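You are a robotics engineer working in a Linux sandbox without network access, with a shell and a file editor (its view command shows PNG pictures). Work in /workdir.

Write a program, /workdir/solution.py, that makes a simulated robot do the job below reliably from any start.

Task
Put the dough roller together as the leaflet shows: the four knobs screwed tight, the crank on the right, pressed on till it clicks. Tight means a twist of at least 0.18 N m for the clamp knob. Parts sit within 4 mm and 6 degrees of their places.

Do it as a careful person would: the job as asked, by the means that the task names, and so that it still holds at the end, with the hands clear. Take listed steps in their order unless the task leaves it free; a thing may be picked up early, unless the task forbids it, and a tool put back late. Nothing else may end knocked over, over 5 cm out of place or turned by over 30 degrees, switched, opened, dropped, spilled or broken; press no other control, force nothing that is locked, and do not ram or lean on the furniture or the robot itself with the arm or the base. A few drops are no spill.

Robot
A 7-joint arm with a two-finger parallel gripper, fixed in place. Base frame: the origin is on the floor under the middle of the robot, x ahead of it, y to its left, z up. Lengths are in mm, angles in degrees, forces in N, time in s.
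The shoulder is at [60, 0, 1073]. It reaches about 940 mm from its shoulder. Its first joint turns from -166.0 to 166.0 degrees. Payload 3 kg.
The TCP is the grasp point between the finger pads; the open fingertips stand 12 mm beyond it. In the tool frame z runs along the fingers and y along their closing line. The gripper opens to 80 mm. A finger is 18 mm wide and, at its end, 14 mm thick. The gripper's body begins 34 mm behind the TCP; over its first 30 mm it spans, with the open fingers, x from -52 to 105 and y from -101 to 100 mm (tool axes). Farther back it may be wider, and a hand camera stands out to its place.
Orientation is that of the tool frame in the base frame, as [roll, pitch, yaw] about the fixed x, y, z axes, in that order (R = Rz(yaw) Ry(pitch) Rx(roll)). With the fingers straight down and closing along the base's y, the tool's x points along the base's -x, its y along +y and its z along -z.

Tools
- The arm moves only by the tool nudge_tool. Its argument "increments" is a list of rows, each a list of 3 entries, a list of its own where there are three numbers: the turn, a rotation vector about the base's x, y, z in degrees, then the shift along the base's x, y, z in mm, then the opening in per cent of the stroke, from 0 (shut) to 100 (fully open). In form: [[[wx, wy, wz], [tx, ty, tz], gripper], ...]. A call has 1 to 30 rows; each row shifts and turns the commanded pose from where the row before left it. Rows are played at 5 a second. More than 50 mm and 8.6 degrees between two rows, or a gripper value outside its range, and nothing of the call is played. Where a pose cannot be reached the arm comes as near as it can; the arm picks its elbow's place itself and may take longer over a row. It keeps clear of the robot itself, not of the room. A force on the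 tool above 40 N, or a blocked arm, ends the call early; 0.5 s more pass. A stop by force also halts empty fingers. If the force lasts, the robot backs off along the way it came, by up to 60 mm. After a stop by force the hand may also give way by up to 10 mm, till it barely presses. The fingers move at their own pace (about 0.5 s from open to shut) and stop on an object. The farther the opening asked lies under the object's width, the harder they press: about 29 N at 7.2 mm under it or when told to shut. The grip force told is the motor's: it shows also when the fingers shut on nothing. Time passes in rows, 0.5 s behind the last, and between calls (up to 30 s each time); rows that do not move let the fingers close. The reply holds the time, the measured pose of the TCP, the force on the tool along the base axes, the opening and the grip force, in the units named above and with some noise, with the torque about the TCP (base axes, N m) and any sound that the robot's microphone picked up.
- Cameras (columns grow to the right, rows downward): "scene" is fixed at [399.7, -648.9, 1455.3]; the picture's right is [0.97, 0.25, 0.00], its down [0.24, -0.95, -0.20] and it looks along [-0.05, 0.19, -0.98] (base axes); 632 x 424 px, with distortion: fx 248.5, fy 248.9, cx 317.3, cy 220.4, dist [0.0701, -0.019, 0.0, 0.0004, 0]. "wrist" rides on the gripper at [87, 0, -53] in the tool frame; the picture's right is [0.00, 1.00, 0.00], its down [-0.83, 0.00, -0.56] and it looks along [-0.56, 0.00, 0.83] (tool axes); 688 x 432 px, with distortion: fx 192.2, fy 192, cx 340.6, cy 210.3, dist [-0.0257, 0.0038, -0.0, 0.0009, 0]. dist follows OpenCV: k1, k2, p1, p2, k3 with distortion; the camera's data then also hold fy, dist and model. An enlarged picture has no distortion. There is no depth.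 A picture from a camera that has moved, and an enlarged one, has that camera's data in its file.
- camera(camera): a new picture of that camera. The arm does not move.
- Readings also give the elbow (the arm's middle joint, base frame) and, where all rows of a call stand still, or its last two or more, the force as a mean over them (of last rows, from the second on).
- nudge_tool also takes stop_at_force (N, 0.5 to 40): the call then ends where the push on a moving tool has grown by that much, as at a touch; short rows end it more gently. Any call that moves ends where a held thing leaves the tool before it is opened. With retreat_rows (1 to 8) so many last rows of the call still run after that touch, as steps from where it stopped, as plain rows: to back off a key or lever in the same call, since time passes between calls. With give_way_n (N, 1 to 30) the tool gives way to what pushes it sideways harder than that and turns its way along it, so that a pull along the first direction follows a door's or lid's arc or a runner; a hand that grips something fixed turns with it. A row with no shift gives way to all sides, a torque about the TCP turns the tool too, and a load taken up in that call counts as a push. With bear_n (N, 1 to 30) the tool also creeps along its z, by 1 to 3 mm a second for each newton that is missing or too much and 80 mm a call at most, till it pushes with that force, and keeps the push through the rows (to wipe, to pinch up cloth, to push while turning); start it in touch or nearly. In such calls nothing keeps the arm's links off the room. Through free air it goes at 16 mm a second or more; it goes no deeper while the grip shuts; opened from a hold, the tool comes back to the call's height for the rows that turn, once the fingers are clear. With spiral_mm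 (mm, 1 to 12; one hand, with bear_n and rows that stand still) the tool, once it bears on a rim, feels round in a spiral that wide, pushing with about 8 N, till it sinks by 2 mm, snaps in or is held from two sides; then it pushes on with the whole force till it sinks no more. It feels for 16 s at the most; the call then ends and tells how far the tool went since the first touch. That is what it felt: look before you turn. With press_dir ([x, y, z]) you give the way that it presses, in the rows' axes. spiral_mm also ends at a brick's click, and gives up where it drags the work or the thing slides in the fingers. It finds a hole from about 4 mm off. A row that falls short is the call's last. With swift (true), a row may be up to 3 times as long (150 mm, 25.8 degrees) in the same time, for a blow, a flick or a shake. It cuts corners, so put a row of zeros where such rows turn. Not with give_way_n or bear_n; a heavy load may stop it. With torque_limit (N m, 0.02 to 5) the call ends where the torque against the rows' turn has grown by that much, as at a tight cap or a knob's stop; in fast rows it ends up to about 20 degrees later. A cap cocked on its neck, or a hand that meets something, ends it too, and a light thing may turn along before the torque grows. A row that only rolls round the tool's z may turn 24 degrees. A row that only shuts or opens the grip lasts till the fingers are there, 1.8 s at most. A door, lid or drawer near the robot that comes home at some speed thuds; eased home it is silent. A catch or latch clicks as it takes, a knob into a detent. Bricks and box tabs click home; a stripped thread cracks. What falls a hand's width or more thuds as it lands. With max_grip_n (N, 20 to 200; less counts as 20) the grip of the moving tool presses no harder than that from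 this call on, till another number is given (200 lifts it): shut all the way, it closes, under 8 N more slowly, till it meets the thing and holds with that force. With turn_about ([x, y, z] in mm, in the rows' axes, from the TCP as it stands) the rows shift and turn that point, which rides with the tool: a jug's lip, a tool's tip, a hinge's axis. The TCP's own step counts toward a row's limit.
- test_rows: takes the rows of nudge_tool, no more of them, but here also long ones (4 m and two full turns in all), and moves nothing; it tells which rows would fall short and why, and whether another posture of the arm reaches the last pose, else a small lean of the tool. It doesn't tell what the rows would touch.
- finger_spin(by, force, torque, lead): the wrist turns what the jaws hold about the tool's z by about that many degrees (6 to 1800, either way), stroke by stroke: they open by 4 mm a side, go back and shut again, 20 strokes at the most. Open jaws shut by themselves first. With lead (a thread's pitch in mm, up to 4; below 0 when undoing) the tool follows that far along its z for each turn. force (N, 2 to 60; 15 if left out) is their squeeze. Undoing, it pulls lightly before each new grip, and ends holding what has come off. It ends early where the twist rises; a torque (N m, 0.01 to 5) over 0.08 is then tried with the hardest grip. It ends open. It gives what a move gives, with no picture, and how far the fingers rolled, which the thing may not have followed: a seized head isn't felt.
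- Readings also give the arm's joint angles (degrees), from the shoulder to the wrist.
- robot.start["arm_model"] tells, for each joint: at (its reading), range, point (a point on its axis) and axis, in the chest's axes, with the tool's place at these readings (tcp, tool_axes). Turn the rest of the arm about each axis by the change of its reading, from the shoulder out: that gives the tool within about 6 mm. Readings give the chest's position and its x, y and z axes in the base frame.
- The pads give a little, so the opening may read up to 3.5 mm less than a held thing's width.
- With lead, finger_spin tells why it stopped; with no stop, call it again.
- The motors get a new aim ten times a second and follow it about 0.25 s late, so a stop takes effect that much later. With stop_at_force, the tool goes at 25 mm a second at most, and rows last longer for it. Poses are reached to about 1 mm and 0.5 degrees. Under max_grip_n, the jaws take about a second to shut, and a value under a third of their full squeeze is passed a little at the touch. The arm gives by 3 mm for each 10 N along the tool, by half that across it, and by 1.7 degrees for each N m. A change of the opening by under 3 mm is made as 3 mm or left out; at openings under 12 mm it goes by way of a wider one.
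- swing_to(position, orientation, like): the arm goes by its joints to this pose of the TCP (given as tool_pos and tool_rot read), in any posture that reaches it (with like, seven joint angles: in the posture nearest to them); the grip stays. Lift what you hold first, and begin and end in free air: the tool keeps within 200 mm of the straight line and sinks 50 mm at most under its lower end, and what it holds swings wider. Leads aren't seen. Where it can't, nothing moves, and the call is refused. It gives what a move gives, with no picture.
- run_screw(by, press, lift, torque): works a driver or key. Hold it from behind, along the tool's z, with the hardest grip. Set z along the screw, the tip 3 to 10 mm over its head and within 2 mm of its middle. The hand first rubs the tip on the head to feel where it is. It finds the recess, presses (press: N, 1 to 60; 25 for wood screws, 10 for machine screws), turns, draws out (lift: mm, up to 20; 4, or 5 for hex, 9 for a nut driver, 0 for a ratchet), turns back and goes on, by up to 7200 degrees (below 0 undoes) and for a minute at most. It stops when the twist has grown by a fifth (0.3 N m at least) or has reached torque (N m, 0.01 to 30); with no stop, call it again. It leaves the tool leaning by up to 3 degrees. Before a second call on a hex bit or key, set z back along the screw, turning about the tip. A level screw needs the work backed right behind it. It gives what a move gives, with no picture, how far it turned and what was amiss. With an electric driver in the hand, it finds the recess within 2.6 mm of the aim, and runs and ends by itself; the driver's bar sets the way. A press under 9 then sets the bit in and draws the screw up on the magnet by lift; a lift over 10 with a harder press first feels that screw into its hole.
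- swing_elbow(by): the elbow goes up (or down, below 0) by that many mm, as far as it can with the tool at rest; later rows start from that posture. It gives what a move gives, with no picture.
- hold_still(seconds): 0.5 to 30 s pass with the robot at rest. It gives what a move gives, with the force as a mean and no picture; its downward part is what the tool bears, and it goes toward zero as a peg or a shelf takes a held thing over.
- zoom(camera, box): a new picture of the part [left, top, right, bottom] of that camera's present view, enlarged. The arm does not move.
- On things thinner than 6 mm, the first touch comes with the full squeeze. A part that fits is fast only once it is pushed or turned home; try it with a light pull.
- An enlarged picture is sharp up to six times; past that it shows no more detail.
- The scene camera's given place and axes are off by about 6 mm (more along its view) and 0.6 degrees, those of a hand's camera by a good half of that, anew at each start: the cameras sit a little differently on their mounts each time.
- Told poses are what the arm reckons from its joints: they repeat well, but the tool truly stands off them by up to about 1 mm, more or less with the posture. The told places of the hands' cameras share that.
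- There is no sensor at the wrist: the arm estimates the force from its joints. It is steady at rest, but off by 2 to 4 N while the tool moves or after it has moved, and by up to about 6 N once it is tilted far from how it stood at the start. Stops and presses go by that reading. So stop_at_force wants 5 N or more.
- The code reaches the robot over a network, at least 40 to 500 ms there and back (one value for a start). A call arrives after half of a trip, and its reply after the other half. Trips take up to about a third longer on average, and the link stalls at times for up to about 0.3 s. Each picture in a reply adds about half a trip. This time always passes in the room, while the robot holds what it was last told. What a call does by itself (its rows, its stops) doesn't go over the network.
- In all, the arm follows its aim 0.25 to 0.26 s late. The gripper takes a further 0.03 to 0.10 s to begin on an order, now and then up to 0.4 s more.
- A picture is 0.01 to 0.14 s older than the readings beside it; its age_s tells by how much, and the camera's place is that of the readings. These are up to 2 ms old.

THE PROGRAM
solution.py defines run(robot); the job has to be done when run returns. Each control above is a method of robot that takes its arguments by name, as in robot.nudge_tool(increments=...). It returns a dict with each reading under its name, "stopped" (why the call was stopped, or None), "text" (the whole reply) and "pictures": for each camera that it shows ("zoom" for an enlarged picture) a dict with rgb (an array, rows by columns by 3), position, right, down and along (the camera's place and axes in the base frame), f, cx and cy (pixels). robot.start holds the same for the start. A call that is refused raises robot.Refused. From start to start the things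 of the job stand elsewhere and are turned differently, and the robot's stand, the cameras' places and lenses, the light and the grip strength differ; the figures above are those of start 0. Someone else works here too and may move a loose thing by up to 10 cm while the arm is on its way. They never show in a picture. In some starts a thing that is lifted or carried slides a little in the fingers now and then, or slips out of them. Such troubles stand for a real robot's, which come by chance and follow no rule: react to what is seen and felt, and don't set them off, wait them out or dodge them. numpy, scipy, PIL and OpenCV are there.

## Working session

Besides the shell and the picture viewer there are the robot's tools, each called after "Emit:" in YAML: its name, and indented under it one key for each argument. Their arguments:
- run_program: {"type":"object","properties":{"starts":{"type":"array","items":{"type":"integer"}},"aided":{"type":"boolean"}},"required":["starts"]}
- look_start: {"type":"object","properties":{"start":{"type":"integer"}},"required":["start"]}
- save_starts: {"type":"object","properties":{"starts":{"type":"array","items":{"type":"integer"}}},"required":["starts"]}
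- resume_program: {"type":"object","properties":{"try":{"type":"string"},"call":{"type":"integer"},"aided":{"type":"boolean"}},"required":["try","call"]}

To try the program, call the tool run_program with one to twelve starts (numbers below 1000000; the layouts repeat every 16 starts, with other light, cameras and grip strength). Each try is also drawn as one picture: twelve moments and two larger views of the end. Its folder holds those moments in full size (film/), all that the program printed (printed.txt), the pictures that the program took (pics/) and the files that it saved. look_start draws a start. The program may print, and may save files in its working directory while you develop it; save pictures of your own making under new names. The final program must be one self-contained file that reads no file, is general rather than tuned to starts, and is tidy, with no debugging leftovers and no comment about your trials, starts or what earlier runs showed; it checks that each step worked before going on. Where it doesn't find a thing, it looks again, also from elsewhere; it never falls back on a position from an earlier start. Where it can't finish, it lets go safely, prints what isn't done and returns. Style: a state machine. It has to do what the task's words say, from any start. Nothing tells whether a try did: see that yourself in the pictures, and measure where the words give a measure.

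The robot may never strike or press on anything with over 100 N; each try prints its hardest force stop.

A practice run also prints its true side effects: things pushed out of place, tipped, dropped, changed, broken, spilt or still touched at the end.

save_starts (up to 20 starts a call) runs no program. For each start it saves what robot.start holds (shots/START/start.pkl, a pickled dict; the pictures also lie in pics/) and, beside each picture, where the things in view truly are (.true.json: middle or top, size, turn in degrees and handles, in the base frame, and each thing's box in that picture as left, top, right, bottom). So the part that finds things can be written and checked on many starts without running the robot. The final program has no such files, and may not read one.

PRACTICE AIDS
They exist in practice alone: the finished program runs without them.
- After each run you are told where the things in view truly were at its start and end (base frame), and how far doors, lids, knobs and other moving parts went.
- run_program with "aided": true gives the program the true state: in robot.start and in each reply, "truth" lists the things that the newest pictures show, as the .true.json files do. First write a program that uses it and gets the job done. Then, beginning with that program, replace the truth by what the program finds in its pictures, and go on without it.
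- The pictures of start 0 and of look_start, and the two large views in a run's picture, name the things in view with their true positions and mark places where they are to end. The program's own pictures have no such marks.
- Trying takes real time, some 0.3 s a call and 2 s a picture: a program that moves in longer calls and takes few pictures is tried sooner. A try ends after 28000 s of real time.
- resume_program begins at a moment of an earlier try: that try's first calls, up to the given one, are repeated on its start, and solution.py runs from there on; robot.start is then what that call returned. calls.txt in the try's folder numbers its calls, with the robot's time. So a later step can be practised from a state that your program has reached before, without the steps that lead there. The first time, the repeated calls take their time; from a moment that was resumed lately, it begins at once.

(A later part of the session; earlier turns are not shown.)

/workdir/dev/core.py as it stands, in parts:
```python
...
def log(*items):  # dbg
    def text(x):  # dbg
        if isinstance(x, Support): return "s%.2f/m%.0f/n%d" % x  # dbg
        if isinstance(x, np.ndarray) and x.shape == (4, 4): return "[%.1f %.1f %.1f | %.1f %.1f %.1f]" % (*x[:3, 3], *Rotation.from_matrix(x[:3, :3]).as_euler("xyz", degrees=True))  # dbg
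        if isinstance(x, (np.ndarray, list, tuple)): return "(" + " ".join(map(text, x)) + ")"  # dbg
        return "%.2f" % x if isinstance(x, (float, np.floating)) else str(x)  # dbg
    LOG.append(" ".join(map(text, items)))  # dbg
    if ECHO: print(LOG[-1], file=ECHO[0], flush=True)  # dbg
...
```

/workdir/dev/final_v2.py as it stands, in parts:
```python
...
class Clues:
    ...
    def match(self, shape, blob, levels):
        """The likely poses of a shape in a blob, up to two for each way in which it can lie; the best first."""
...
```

View /workdir/runs/041_start45/film.png

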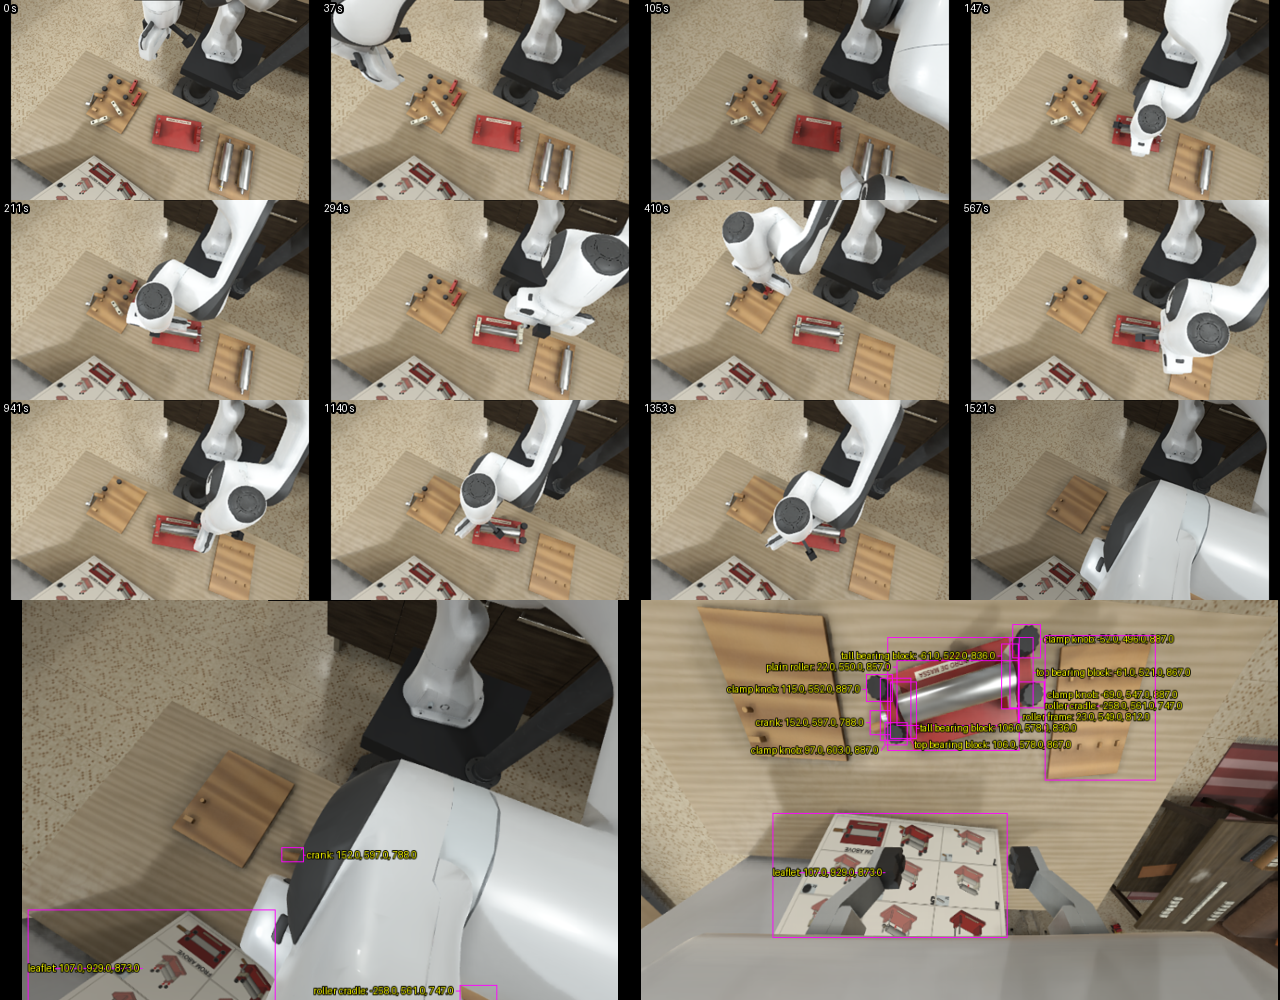

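```bash
cd /workdir; sed -n 336,372p runs/041_start45/calls.txt | tr '\n' ';'; echo; for s in 40 41 42 43 44 45 46 47; do echo -n "$s: "; awk '{if($4=="finger_spin") printf "%.0f ", $2-p; p=$2}' runs/041_start$s/calls.txt; echo; done; grep -h "spun" runs/039_start3[2-4]/log.txt | cut -c1-260 | head -24
cat > solution.py <<'EOF'
import numpy as np
def run(robot):
    r = robot.start
    low = np.array(r["tool_pos"]); print("start", low, r["gripper_width"])
    reached = 0
    for k in range(8):
        r = robot.finger_spin(by=1800 if not reached else 90, force=20, torque=0.26 - 0.03 * reached, lead=1.25)
        print(k, "asked", 1800 if not reached else 90, "t", r["t"], r["tool_pos"], r.get("fingers rolled"), "|", r["stopped"], "|", [l for l in r["text"].splitlines() if l.startswith("heard")])
        reached = reached + 1 if "twist" in (r["stopped"] or "") else 0
        if reached == 3: break
        d = [float(low[0] - r["tool_pos"][0]), float(low[1] - r["tool_pos"][1]), 0.0]
        g = r["gripper_width"] / 0.8
        robot.nudge_tool(increments=[[[0, 0, 0], d, g], [[0, 0, 0], [0, 0, 0], g]])
        reached = min(reached, 1)
EOF
```

```text
336 566.9 s nudge_tool;337 569.4 s nudge_tool;338 571.8 s nudge_tool;339 572.9 s nudge_tool;340 574.7 s nudge_tool;341 575.8 s nudge_tool;342 637.4 s finger_spin;343 638.5 s nudge_tool;344 704.3 s finger_spin;345 705.4 s nudge_tool;346 722.4 s finger_spin;347 723.5 s nudge_tool;348 748.3 s finger_spin;349 749.5 s nudge_tool;350 758.8 s finger_spin;351 759.9 s nudge_tool;352 761.5 s nudge_tool;353 762.5 s nudge_tool;354 764.8 s swing_to;355 765.9 s nudge_tool;356 766.2 s zoom;357 768.5 s swing_to;358 769.7 s nudge_tool;359 769.9 s zoom;360 771.5 s nudge_tool;361 773.0 s swing_to;362 774.1 s nudge_tool;363 775.9 s nudge_tool;364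 778.3 s nudge_tool;365 789.9 s finger_spin;366 791.0 s nudge_tool;367 802.5 s finger_spin;368 804.1 s nudge_tool;369 806.1 s swing_to;370 807.2 s nudge_tool;371 807.4 s zoom;372 810.4 s swing_to;
40: 59 65 13 69 57 11 63 66 11 61 65 12 
41: 60 67 12 60 68 12 62 56 12 62 67 10 20 12 
42: 66 64 12 65 59 12 70 57 23 35 12 61 70 12 
43: 64 66 11 63 65 11 59 68 11 61 66 11 
44: 61 64 11 61 68 12 59 67 11 64 58 11 
45: 62 66 17 25 9 12 12 70 57 12 61 67 12 62 65 12 
46: 60 75 12 61 67 11 60 68 11 62 57 11 
47: 62 58 11 70 56 12 65 57 11 63 56 12 
  spun 1160.00 (-0.85 0.19 2.59) None
  spun 620.00 (-0.35 0.39 1.29) the twist at the wrist rose to the torque asked for
  spun 2.00 (-0.15 0.39 1.19) the twist at the wrist rose to the torque asked for
  spun 950.00 (0.40 0.46 4.29) None
  spun 861.00 (-0.10 0.46 3.49) the twist at the wrist rose to the torque asked for
  spun 1.00 (-0.10 0.96 3.69) the twist at the wrist rose to the torque asked for
  spun 1100.00 (-0.26 0.57 2.49) None
  spun 682.00 (0.04 0.27 0.79) the twist at the wrist rose to the torque asked for
  spun 60.00 (-0.36 0.07 0.99) the twist at the wrist rose to the torque asked for
  spun 1080.00 (-0.38 0.05 4.09) None
  spun 726.00 (-0.18 0.45 1.69) the twist at the wrist rose to the torque asked for
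  spun 0.00 (-0.08 0.65 1.79) the twist at the wrist rose to the torque asked for
  spun 1000.00 (-0.40 -0.18 3.89) None
  spun 788.00 (0.50 -0.78 1.89) the twist at the wrist rose to the torque asked for
  spun 1.00 (-0.60 -0.18 1.79) the twist at the wrist rose to the torque asked for
  spun 1080.00 (-0.06 0.14 2.59) None
  spun 686.00 (-0.26 -0.26 0.19) the twist at the wrist rose to the torque asked for
  spun 53.00 (0.24 -0.16 -0.11) the twist at the wrist rose to the torque asked for
  spun 1030.00 (-0.59 0.13 3.99) None
  spun 763.00 (0.11 -0.47 0.49) the twist at the wrist rose to the torque asked for
  spun 2.00 (0.11 -0.47 0.39) the twist at the wrist rose to the torque asked for
  spun 1110.00 (0.22 -0.35 2.09) None
  spun 686.00 (0.22 -0.25 -0.61) the twist at the wrist rose to the torque asked for
  spun 1.00 (0.02 -0.45 0.39) the twist at the wrist rose to the torque asked for
```

Emit:
resume_program:
  try: "041_start45"
  call: 341
  aided: true

```text
start 45: the program ran to its end; ended at 775 s after 16 calls; force stops 0; side effects: none; picture: runs/042_start45/film.png
truly, at the start (base frame, mm): roller frame middle [22.0, 550.0, 812.0], turned 19.0 degrees; drive roller middle [-218.0, 567.0, 768.0], turned 10.0 degrees; plain roller middle [-295.0, 544.0, 768.0], turned 10.0 degrees; tall bearing block middle [333.0, 589.0, 769.0], turned -116.0 degrees; top bearing block middle [280.0, 500.0, 758.0], turned 0.0 degrees; tall bearing block middle [368.0, 677.0, 769.0], turned 140.0 degrees; top bearing block middle [331.0, 448.0, 758.0], turned 7.0 degrees; clamp knob middle [412.0, 461.0, 758.0], turned 70.0 degrees; clamp knob middle [474.0, 454.0, 751.0], turned 132.0 degrees; clamp knob middle [335.0, 518.0, 758.0],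 turned -79.0 degrees; clamp knob middle [455.0, 530.0, 758.0], turned 110.0 degrees; crank middle [461.0, 603.0, 755.0], turned -76.0 degrees; parts board middle [360.0, 560.0, 751.0], turned 0.0 degrees
truly, at the end (base frame, mm): roller frame middle [22.0, 550.0, 812.0], turned 19.0 degrees; drive roller middle [30.0, 552.0, 815.0], turned -71.0 degrees; plain roller middle [22.0, 549.0, 857.0], turned -71.0 degrees; tall bearing block middle [-61.0, 522.0, 836.0], turned 19.0 degrees; top bearing block middle [106.0, 578.0, 867.0], turned 19.0 degrees; tall bearing block middle [106.0, 578.0, 836.0], turned 19.0 degrees; top bearing block middle [-61.0, 521.0, 867.0], turned 19.0 degrees; clamp knob middle [412.0, 461.0, 758.0], turned 70.0 degrees; clamp knob middle [-70.0, 547.0, 887.0], turned -158.0 degrees; clamp knob middle [335.0, 518.0, 758.0], turned -79.0 degrees; clamp knob middle [455.0, 530.0, 758.0], turned 110.0 degrees; crank middle [461.0, 603.0, 755.0], turned -76.0 degrees; roller cradle middle [-258.0, 561.0, 747.0], turned 10.0 degrees; leaflet middle [107.0, 929.0, 873.0], turned -3.0 degrees
start [-69.9 548.2 900.3] 33.9
0 asked 1800 t 629.8 [-69.8, 547.8, 897.8] 1050.0 | None | []
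1 asked 1800 t 697.2 [-69.3, 547.2, 895.1] 753.0 | the twist at the wrist rose to the torque asked for | []
2 asked 90 t 709.9 [-69.9, 547.1, 895.0] 1.0 | the twist at the wrist rose to the torque asked for | []
3 asked 90 t 722.5 [-70.5, 547.3, 894.9] 0.0 | the twist at the wrist rose to the torque asked for | []
4 asked 90 t 735.2 [-70.1, 547.3, 894.8] 1.0 | the twist at the wrist rose to the torque asked for | []
5 asked 90 t 747.9 [-70.3, 547.0, 895.0] 1.0 | the twist at the wrist rose to the torque asked for | []
6 asked 90 t 760.5 [-70.2, 547.1, 895.1] 1.0 | the twist at the wrist rose to the torque asked for | []
7 asked 90 t 773.3 [-70.2, 547.0, 895.1] 0.0 | the twist at the wrist rose to the torque asked for | []
```

```bash
cd /workdir; cp dev/final_v2.py solution.py; cat > dev/spins.py <<'EOF'
import glob,re,sys,numpy as np
tot=[]
for f in sorted(glob.glob('runs/%s*/log.txt'%(sys.argv[1] if len(sys.argv)>1 else '0'))):
    cur=None; out=[]
    for l in open(f):
        if 'STATE' in l:
            if cur: out.append(cur)
            cur=[] if 'tighten' in l else None
        m=re.match(r'\s+spun (\S+) \(.*?\) (.*)',l)
        if m and cur is not None: cur.append((float(m[1]),'T' if 'twist' in m[2] else '-' if m[2].startswith('None') else '?'+m[2][:40]))
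    if out:
        print(f.split('/')[1],' | '.join(' '.join('%d%s'%x for x in k)+' =%d'%sum(x[0] for x in k) for k in out))
        tot+=[sum(x[0] for x in k) for k in out]
print(len(tot),np.percentile(tot,[0,5,25,50,75,95,100]))
EOF
python3 dev/spins.py
```

```text
026_start16 980- 840T 0T =1820
026_start17 920- 866T 90- 49T 1T =1926
026_start18 1150- 620T 1T =1771
026_start20 1020- 753T 0T =1773
026_start22 900- 895T 0T =1795
026_start23 1000- 788T 1T =1789
032_start21 1110- 686T 0T =1796 | 980- 800T 18T =1798 | 980- 792T 0T =1772 | 990- 814T 0T =1804
032_start24 940- 856T 90- 2T 44T =1932 | 950- 856T 1T =1807 | 1100- 687T 1T =1788 | 960- 830T 1T =1791
032_start26 1150- 634T 90- 1T 2T =1877 | 930- 866T 2T =1798 | 980- 840T 0T =1820 | 1080- 686T 1T =1767
032_start27 950- 832T 0T =1782 | 1130- 679T 1T =1810 | 930- 866T 1T =1797 | 920- 856T 1T =1777
032_start28 990- 775T 1T =1766 | 1100- 686T 90- 406T 2T =2284 | 1120- 686T 2T =1808 | 1080- 724T 1T =1805
032_start29 1120- 653T 1T =1774 | 1100- 676T 1T =1777 | 1110- 662T 1T =1773 | 920- 866T 1T =1787
032_start30 970- 840T 1T =1811 | 1080- 672T 1T =1753 | 1090- 674T 1T =1765 | 1080- 679T 0T =1759
032_start31 980- 830T 0T =1810 | 1100- 686T 0T =1786 | 910- 867T 60T =1837 | 1010- 779T 90- 1T 1T =1881
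039_start32 1160- 620T 2T =1782 | 950- 861T 1T =1812 | 1100- 682T 60T =1842 | 1080- 726T 0T =1806
039_start33 1000- 788T 1T =1789 | 1080- 686T 53T =1819 | 1030- 763T 2T =1795 | 1110- 686T 1T =1797
039_start34 1120- 686T 2T =1808 | 1090- 686T 1T =1777 | 940- 866T 0T =1806 | 1150- 660T 1T =1811
039_start35 1090- 686T 1T =1777 | 940- 866T 1T =1807 | 1100- 686T 0T =1786 | 950- 840T 90- 1T 1T =1882
039_start36 980- 815T 90- 2T 0T =1887 | 1080- 669T 1T =1750 | 1100- 672T 2T =1774 | 1010- 789T 44T =1843
039_start37 1040- 763T 1T =1804 | 1150- 621T 11T =1782 | 1140- 660T 1T =1801 | 1140- 667T 1T =1808
039_start38 1010- 788T 62T =1860 | 1050- 724T 0T =1774 | 1070- 723T 90- 1T 1T =1885 | 1120- 674T 62T =1856
039_start39 1100- 687T 0T =1787 | 1110- 692T 44T =1846 | 1100- 686T 0T =1786 | 1130- 686T 1T =1817
70 [1750.   1765.45 1782.   1798.   1815.75 1886.1  2284.  ]
```

```bash
cd /workdir; cat > dev/x5.py <<'EOF'
import numpy as np
def run(robot):
    r = robot.start
    low = np.array(r["tool_pos"])
    def yaw():
        t = robot.camera(camera="wrist")["truth"]
        return min((x for x in t if x["name"] == "clamp knob"), key=lambda x: np.linalg.norm(low - x["centre"]))["yaw"]
    def centre(r):
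        d = [float(low[0] - r["tool_pos"][0]), float(low[1] - r["tool_pos"][1]), 0.0]
        g = r["gripper_width"] / 0.8
        return robot.nudge_tool(increments=[[[0, 0, 0], d, g], [[0, 0, 0], [0, 0, 0], g]])
    def spin(by, torque):
        r = robot.finger_spin(by=by, force=20, torque=torque, lead=1.25)
        out = "%s%s%s@%s" % (r.get("fingers rolled"), "T" if "twist" in (r["stopped"] or "") else "-", "CRACK" if "crack" in r["text"] else "", yaw())
        centre(r)
        return out
    def undo(n):
        still = [[0, 0, 0], [0, 0, 0]]
        robot.nudge_tool(increments=[still + [0]] * 3 + [[[0, 0, 6], [0, 0, 0], 0]] * n + [still + [0]] * 2)
        robot.nudge_tool(increments=[still + [42]] * 3 + [[[0, 0, -6], [0, 0, 0], 42]] * n + [still + [42]])
        return yaw()
    print(spin(1800, 0.26), spin(1800, 0.26), spin(90, 0.23))
    for k, t in enumerate((0.09, 0.13, 0.18, 0.26, 0.34, 0.09, 0.13, 0.18, 0.26, 0.34, 0.18, 0.26, 0.18, 0.26, 0.42, 0.26, 0.5)):
        print("asked", t, "from", undo(5 + k % 4), spin(200, t), spin(90, t))
EOF
cp dev/x5.py solution.py
```

```text
(no output)
```

Emit:
resume_program:
  try: "041_start45"
  call: 341
  aided: true

```text
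start 45: the program ran to its end; ended at 1343 s after 162 calls; force stops 0; side effects: none; picture: runs/043_start45/film.png
truly, at the start (base frame, mm): roller frame middle [22.0, 550.0, 812.0], turned 19.0 degrees; drive roller middle [-218.0, 567.0, 768.0], turned 10.0 degrees; plain roller middle [-295.0, 544.0, 768.0], turned 10.0 degrees; tall bearing block middle [333.0, 589.0, 769.0], turned -116.0 degrees; top bearing block middle [280.0, 500.0, 758.0], turned 0.0 degrees; tall bearing block middle [368.0, 677.0, 769.0], turned 140.0 degrees; top bearing block middle [331.0, 448.0, 758.0], turned 7.0 degrees; clamp knob middle [412.0, 461.0, 758.0], turned 70.0 degrees; clamp knob middle [474.0, 454.0, 751.0], turned 132.0 degrees; clamp knob middle [335.0, 518.0, 758.0], turned -79.0 degrees; clamp knob middle [455.0, 530.0, 758.0], turned 110.0 degrees; crank middle [461.0, 603.0, 755.0], turned -76.0 degrees; parts board middle [360.0, 560.0, 751.0], turned 0.0 degrees
truly, at the end (base frame, mm): roller frame middle [22.0, 550.0, 812.0], turned 19.0 degrees; drive roller middle [30.0, 553.0, 815.0], turned -71.0 degrees; plain roller middle [22.0, 550.0, 857.0], turned -71.0 degrees; tall bearing block middle [-61.0, 521.0, 836.0], turned 19.0 degrees; top bearing block middle [106.0, 579.0, 867.0], turned 19.0 degrees; tall bearing block middle [106.0, 579.0, 836.0], turned 19.0 degrees; top bearing block middle [-61.0, 521.0, 867.0], turned 19.0 degrees; clamp knob middle [412.0, 461.0, 758.0], turned 70.0 degrees; clamp knob middle [-70.0, 547.0, 887.0], turned -155.0 degrees; clamp knob middle [335.0, 518.0, 758.0], turned -79.0 degrees; clamp knob middle [455.0, 530.0, 758.0], turned 110.0 degrees; crank middle [461.0, 603.0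, 755.0], turned -76.0 degrees; roller cradle middle [-258.0, 561.0, 747.0], turned 10.0 degrees; leaflet middle [107.0, 929.0, 873.0], turned -3.0 degrees
1050.0-@-117.0 753.0T@-158.0 1.0T@-158.0
asked 0.09 from -132.0 17.0T@-137.0 2.0T@-139.0
asked 0.13 from -102.0 56.0T@-143.0 0.0T@-144.0
asked 0.18 from -102.0 56.0T@-148.0 1.0T@-149.0
asked 0.26 from -100.0 56.0T@-152.0 2.0T@-155.0
asked 0.34 from -125.0 55.0T@-156.0 90.0-@-156.0
asked 0.09 from -124.0 12.0T@-138.0 2.0T@-139.0
asked 0.13 from -97.0 42.0T@-144.0 1.0T@-148.0
asked 0.18 from -100.0 38.0T@-145.0 1.0T@-146.0
asked 0.26 from -116.0 56.0T@-153.0 1.0T@-156.0
asked 0.34 from -120.0 52.0T@-154.0 90.0-@-156.0
asked 0.18 from -116.0 32.0T@-142.0 11.0T@-147.0
asked 0.26 from -98.0 56.0T@-152.0 2.0T@-156.0
asked 0.18 from -126.0 46.0T@-149.0 0.0T@-149.0
asked 0.26 from -113.0 56.0T@-152.0 1.0T@-155.0
asked 0.42 from -113.0 200.0-@-161.0 90.0-@-161.0
asked 0.26 from -121.0 21.0T@-153.0 2.0T@-155.0
asked 0.5 from -124.0 200.0-@-155.0 90.0-@-155.0
```

```bash
cd /workdir; cp dev/final_v2.py solution.py; cat src/z_debug.py | head -70; ls runs/039_start32; grep -l "grip_force\|grip force" runs/0[23]*/log.txt | head; grep -h "force stop\|rose above\|above 40" runs/03[29]*/log.txt | cut -c1-200 | head
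```

```text
def log(*items):  # dbg
    def text(x):  # dbg
        if isinstance(x, Support): return "s%.2f/m%.0f/n%d" % x  # dbg
        if isinstance(x, np.ndarray) and x.shape == (4, 4): return "[%.1f %.1f %.1f | %.1f %.1f %.1f]" % (*x[:3, 3], *Rotation.from_matrix(x[:3, :3]).as_euler("xyz", degrees=True))  # dbg
        if isinstance(x, (np.ndarray, list, tuple)): return "(" + " ".join(map(text, x)) + ")"  # dbg
        return "%.2f" % x if isinstance(x, (float, np.floating)) else str(x)  # dbg
    LOG.append(" ".join(map(text, items)))  # dbg
    if ECHO: print(LOG[-1], file=ECHO[0], flush=True)  # dbg
LOG, ECHO = [], []  # dbg
import warnings; warnings.filterwarnings("ignore", "Gimbal")  # dbg
def cpu():  # dbg
    import time  # dbg
    return "cpu %.0f wall %.0f" % (time.process_time() - T0[0], time.time() - T0[1])  # dbg
import time; T0 = (time.process_time(), time.time())  # dbg
TRUTH, SHOTS = [[]], [0]  # dbg
NAMES = {"frame": "roller frame", "tall block": "tall bearing block", "top block": "top bearing block", "knob": "clamp knob", "board": "parts board"}  # dbg
def truly(thing):  # dbg
    c = apply(thing.pose, {"frame": (0, 0, 72), "drive roller": (9, 0, 0), "crank": (27, 0, 36), "board": (0, 0, 11), "leaflet": (0, 82, 133)}.get(thing.shape.name, (0, 0, 0)))  # dbg
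    L = [c - x["centre"] for x in TRUTH[0] if x["name"] == NAMES.get(thing.shape.name, thing.shape.name)]  # dbg
    return "err(%.1f %.1f %.1f)" % tuple(min(L, key=np.linalg.norm)) if L else ""  # dbg
def shot(tag, view, things):  # dbg
    if not ECHO: return  # dbg
    im = view.rgb[..., ::-1].copy()  # dbg
    for t in things:  # dbg
        if t.shape is CRADLE: continue  # dbg
        for uv in Edges(view, *t, [o for o in things if o is not t and o.shape not in (BOARD, CRADLE)]).uv if not any(t is c for c in view.cover) else view.project(apply(t.pose, t.shape.outline(apply(inv(t.pose), view.eye))[:, :3]))[0]:  # dbg
            cv2.circle(im, tuple(np.round(np.clip(uv, -99, 999) * 16).astype(int)), 12, (0, 255, 0), -1, cv2.LINE_AA, 4)  # dbg
    SHOTS[0] += 1; cv2.imwrite("s%03d_%s.jpg" % (SHOTS[0], tag), im); log("    shot", SHOTS[0], tag)  # dbg
QUICK = False  # dbg
def trace(trouble):  # dbg
    import traceback  # dbg
    if not isinstance(trouble, Setback): log("BUG", traceback.format_exc()); print(traceback.format_exc())  # dbg
CALLS = [0]  # dbg
def pack(x):  # dbg
    if isinstance(x, Thing): return ("THING", x.shape.name, x.pose)  # dbg
    if isinstance(x, Shape): return ("SHAPE", x.name)  # dbg
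    if isinstance(x, list): return [pack(y) for y in x]  # dbg
    if isinstance(x, dict): return {k.name: pack(v) for k, v in x.items()}  # dbg
    if isinstance(x, Insertion): return ("INS", *x)  # dbg
    if isinstance(x, Grasp): return ("GRASP", tuple(x.grip), x.opening)  # dbg
    return x  # dbg
def keep(job, state):  # dbg
    import pickle  # dbg
    if not ECHO or not job.scene: return  # dbg
    skip = ("arm", "scene", "pilot", "plan", "views", "robot", "reply", "lens", "find_frame", "next_step", "carry", "align", "check")  # dbg
    d = {n: {k: pack(v) for k, v in vars(o).items() if k not in skip} for n, o in (("job", job), ("scene", job.scene), ("pilot", job.pilot), ("arm", job.arm))}  # dbg
    if job.plan and job.plan.room([job.arm.links(job.arm.joints)[0]], 30.0) < 30: log("  FOREARM", job.plan.room([job.arm.links(job.arm.joints)[0]], 30.0), job.arm.joints)  # dbg
    pickle.dump((CALLS[0], state.__name__, d), open("states.pkl", "ab")); log("    call", CALLS[0])  # dbg
def run(robot, plain=run):  # dbg
    class Tap:  # dbg
        start, Refused = robot.start, robot.Refused  # dbg
        def __getattr__(self, name):  # dbg
            def call(**kw):  # dbg
                CALLS[0] += 1; reply = getattr(robot, name)(**kw)  # dbg
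                t = reply.get("truth")  # dbg
                if t and reply.get("pictures"): TRUTH[0] = t.get("things", t) if isinstance(t, dict) else t  # dbg
                for l in reply["text"].splitlines():  # dbg
                    if l.startswith("heard"): log("  HEARD", l)  # dbg
                if reply.get("stopped") and ("blocked" in reply["stopped"] or "limit at" in reply["stopped"]): log("  STOP", name, str(kw)[:300], reply["text"].replace("\n", " | "))  # dbg
                return reply  # dbg
            return call  # dbg
    ECHO.append(open("log.txt", "w"))  # dbg
    plain(Tap())  # dbg
    print(cpu())  # dbg
calls.txt
film
film.png
log.txt
pics
printed.txt
s001_far.jpg
s002_far.jpg
s003_far.jpg
s004_far.jpg
s005_far.jpg
s006_near.jpg
s007_near.jpg
s008_last.jpg
s009_held.jpg
s010_align.jpg
s011_check.jpg
s012_check.jpg
s013_near.jpg
s014_near.jpg
s015_last.jpg
s016_held.jpg
s017_align.jpg
s018_check.jpg
s019_check.jpg
s020_near.jpg
s021_near.jpg
s022_last.jpg
s023_held.jpg
s024_align.jpg
s025_check.jpg
s026_check.jpg
s027_near.jpg
s028_near.jpg
s029_last.jpg
s030_held.jpg
s031_align.jpg
s032_check.jpg
s033_check.jpg
s034_near.jpg
s035_near.jpg
s036_last.jpg
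s037_held.jpg
s038_align.jpg
s039_check.jpg
s040_check.jpg
s041_near.jpg
s042_near.jpg
s043_last.jpg
s044_held.jpg
s045_align.jpg
s046_check.jpg
s047_check.jpg
s048_check.jpg
s049_check.jpg
s050_near.jpg
s051_near.jpg
s052_last.jpg
s053_search.jpg
s054_search.jpg
s055_near.jpg
s056_near.jpg
s057_last.jpg
s058_held.jpg
s059_align.jpg
s060_check.jpg
s061_check.jpg
s062_near.jpg
s063_near.jpg
s064_last.jpg
s065_held.jpg
s066_align.jpg
s067_held.jpg
s068_align.jpg
s069_check.jpg
s070_check.jpg
s071_near.jpg
s072_near.jpg
s073_last.jpg
s074_held.jpg
s075_align.jpg
s076_check.jpg
s077_check.jpg
s078_near.jpg
s079_near.jpg
s080_last.jpg
s081_held.jpg
s082_align.jpg
s083_check.jpg
s084_check.jpg
s085_near.jpg
s086_near.jpg
s087_last.jpg
s088_held.jpg
s089_align.jpg
s090_check.jpg
s091_check.jpg
solution.py
states.pkl
runs/032_start27/log.txt
runs/032_start29/log.txt
runs/032_start30/log.txt
runs/035_start26/log.txt
runs/039_start32/log.txt
```

```bash
cd /workdir; grep -H -B4 "STOP" runs/03[29]*/log.txt | grep -v "shot\|call " | sed 's/runs\///; s/\/log.txt//' | cut -c1-520 | head -40; cat > solution.py <<'EOF'
def run(robot):
    r = robot.nudge_tool(increments=[[[0, 0, 0], [0, 0, 0], 0]] * 4)
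    print("grip", r["grip_force"], robot.hold_still(seconds=0.5)["grip_force"])
EOF
```

```text
032_start27-STATE start_thread 714.20 cpu 72 wall 1009
032_start27-  strayed (0.08 0.24 -0.14) 0.05
032_start27:  STOP nudge_tool {'increments': [[[-3.848095520591774e-18, 1.8080084761523413e-17, -5.955013586739549e-17], [0.009572193172232346, 0.029825401342876035, -0.9749998614768884], 0.0], [[-3.848095520591774e-18, 1.8080084761523413e-17, -5.955013586739549e-17], [0.009572193172232346, 0.029825401342876035, -0.9749998614768 t: 718.0 | tool_pos: [334.7, 555.4, 901.4] | tool_rot: [-179.9, 2.2, 41.9] | contact_force: [0.0, 0.6, -1.9] | wrist_torque: [0.07, 0.08, 0.22] | gripper_width: 25.1 | grip_force: 39.9 | jo
--
032_start29-STATE start_thread 598.60 cpu 74 wall 863
032_start29-  strayed (-0.67 -0.12 0.22) 0.26
032_start29:  STOP nudge_tool {'increments': [[[5.9440085353910395e-18, 3.0145790780443355e-18, -9.128932507553684e-17], [-0.08352419603693662, -0.015375932617246235, -0.9750000728543853], 0.0], [[5.9440085353910395e-18, 3.0145790780443355e-18, -9.128932507553684e-17], [-0.08352419603693662, -0.015375932617246235, -0.97500007285 t: 602.2 | tool_pos: [115.2, 551.7, 902.0] | tool_rot: [179.8, -0.4, 55.5] | contact_force: [2.4, -2.8, 0.4] | wrist_torque: [0.09, 0.08, 0.02] | gripper_width: 23.5 | grip_force: 32.9 | jo
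--
032_start30-  lowered 16.71 (-0.70 1.20 -0.20) stopped in row 6: the force on the tool changed by as much as was asked; the commanded pose now lies on the row's line, as far along as the tool got
032_start30-    feel (0.00 0.00 0.00) (-0.45 -0.06 1.30) (-2.60 0.00 4.30)
032_start30-    feel (-0.66 -0.30 0.00) (-0.45 0.04 1.30) (-2.50 0.00 4.10)
032_start30-    feel (0.34 -0.98 0.00) (-0.25 -0.16 1.30) (-3.40 1.80 4.20)
032_start30:  STOP nudge_tool {'increments': [[[0.0, 0.0, 0.0], [0.9203221597704783, 0.8442661291540503, 0.0], 0.0]]} t: 392.8 | tool_pos: [226.7, 469.8, 903.5] | tool_rot: [180.0, 0.0, 45.8] | contact_force: [-0.8, 0.5, 0.1] | wrist_torque: [-0.05, -0.49, 0.25] | gripper_width: 0.0 | grip_force: 0.0 | joint angles: [50.1, 7.6, 20.1, 137.5, -4.4, 35.4, -152.2] | elbow: [115.1, 108.9, 1376.0] | joints allow a turn about the tool's z of: [270.0, -60.0] | chest position: [0.2, -0.0, 1073.0] | chest axes: [[1.0, 0.0, 0
--
032_start30-  route up 0.00 down 40.00 to [226.3 469.5 918.0 | 180.0 0.0 45.9]
032_start30-  lowered 16.01 (-0.70 1.20 0.60) stopped in row 6: the force on the tool changed by as much as was asked; the commanded pose now lies on the row's line, as far along as the tool got
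032_start30-    feel (0.00 0.00 0.00) (-0.35 0.14 0.70) (-1.60 1.20 0.00)
032_start30-    feel (-0.66 -0.30 0.00) (-0.75 -0.16 0.20) (-1.50 2.00 0.50)
032_start30:  STOP nudge_tool {'increments': [[[0.0, 0.0, 0.0], [0.0, 0.0, -4.868910867624739], 0.0], [[0.0, 0.0, 0.0], [0.0, 0.0, -4.868910867624739], 0.0], [[0.0, 0.0, 0.0], [0.0, 0.0, -4.868910867624739], 0.0], [[0.0, 0.0, 0.0], [0.0, 0.0, 0.0], 0.0]], 'stop_at_force': 11.0} t: 413.5 | tool_pos: [225.1, 469.7, 889.2] | tool_rot: [179.9, -0.1, 45.9] | contact_force: [-0.5, 2.2, 1.7] | wrist_torque: [-0.38, -0.16, 0.1] | gripper_width: 0.0 | grip_force: 0.0 | joint angles: [52.4, 9.4, 17.8, 137.8, -5.5, 33.3, -151
--
039_start32-STATE press 409.80 cpu 52 wall 616
039_start32-  route up 0.00 down 44.72 to [363.8 -388.9 918.2 | -180.0 0.0 -124.1]
039_start32-  fed 16.39 (-1.80 0.50 2.70) stopped in row 6: the force on the tool changed by as much as was asked; the commanded pose now lies on the row's line, as far along as the tool got
039_start32:  STOP nudge_tool {'increments': [[[0.0, 0.0, 0.0], [0.0, 0.0, -1.6000000000000227], 0.0]]} t: 419.8 | tool_pos: [363.7, -388.4, 902.6] | tool_rot: [-179.9, 0.0, -124.1] | contact_force: [-1.1, 0.6, 1.8] | wrist_torque: [0.01, -0.11, -0.03] | gripper_width: 0.0 | grip_force: 0.0 | joint angles: [-29.5, 7.0, -22.2, 138.7, 4.8, 34.8, -111.3] | elbow: [144.0, -82.8, 1377.2] | joints allow a turn about the tool's z of: [270.0, -100.0] | chest position: [0.1, -0.0, 1073.0] | chest axes: [[1.0, 0.0, 0.0], [0.
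```

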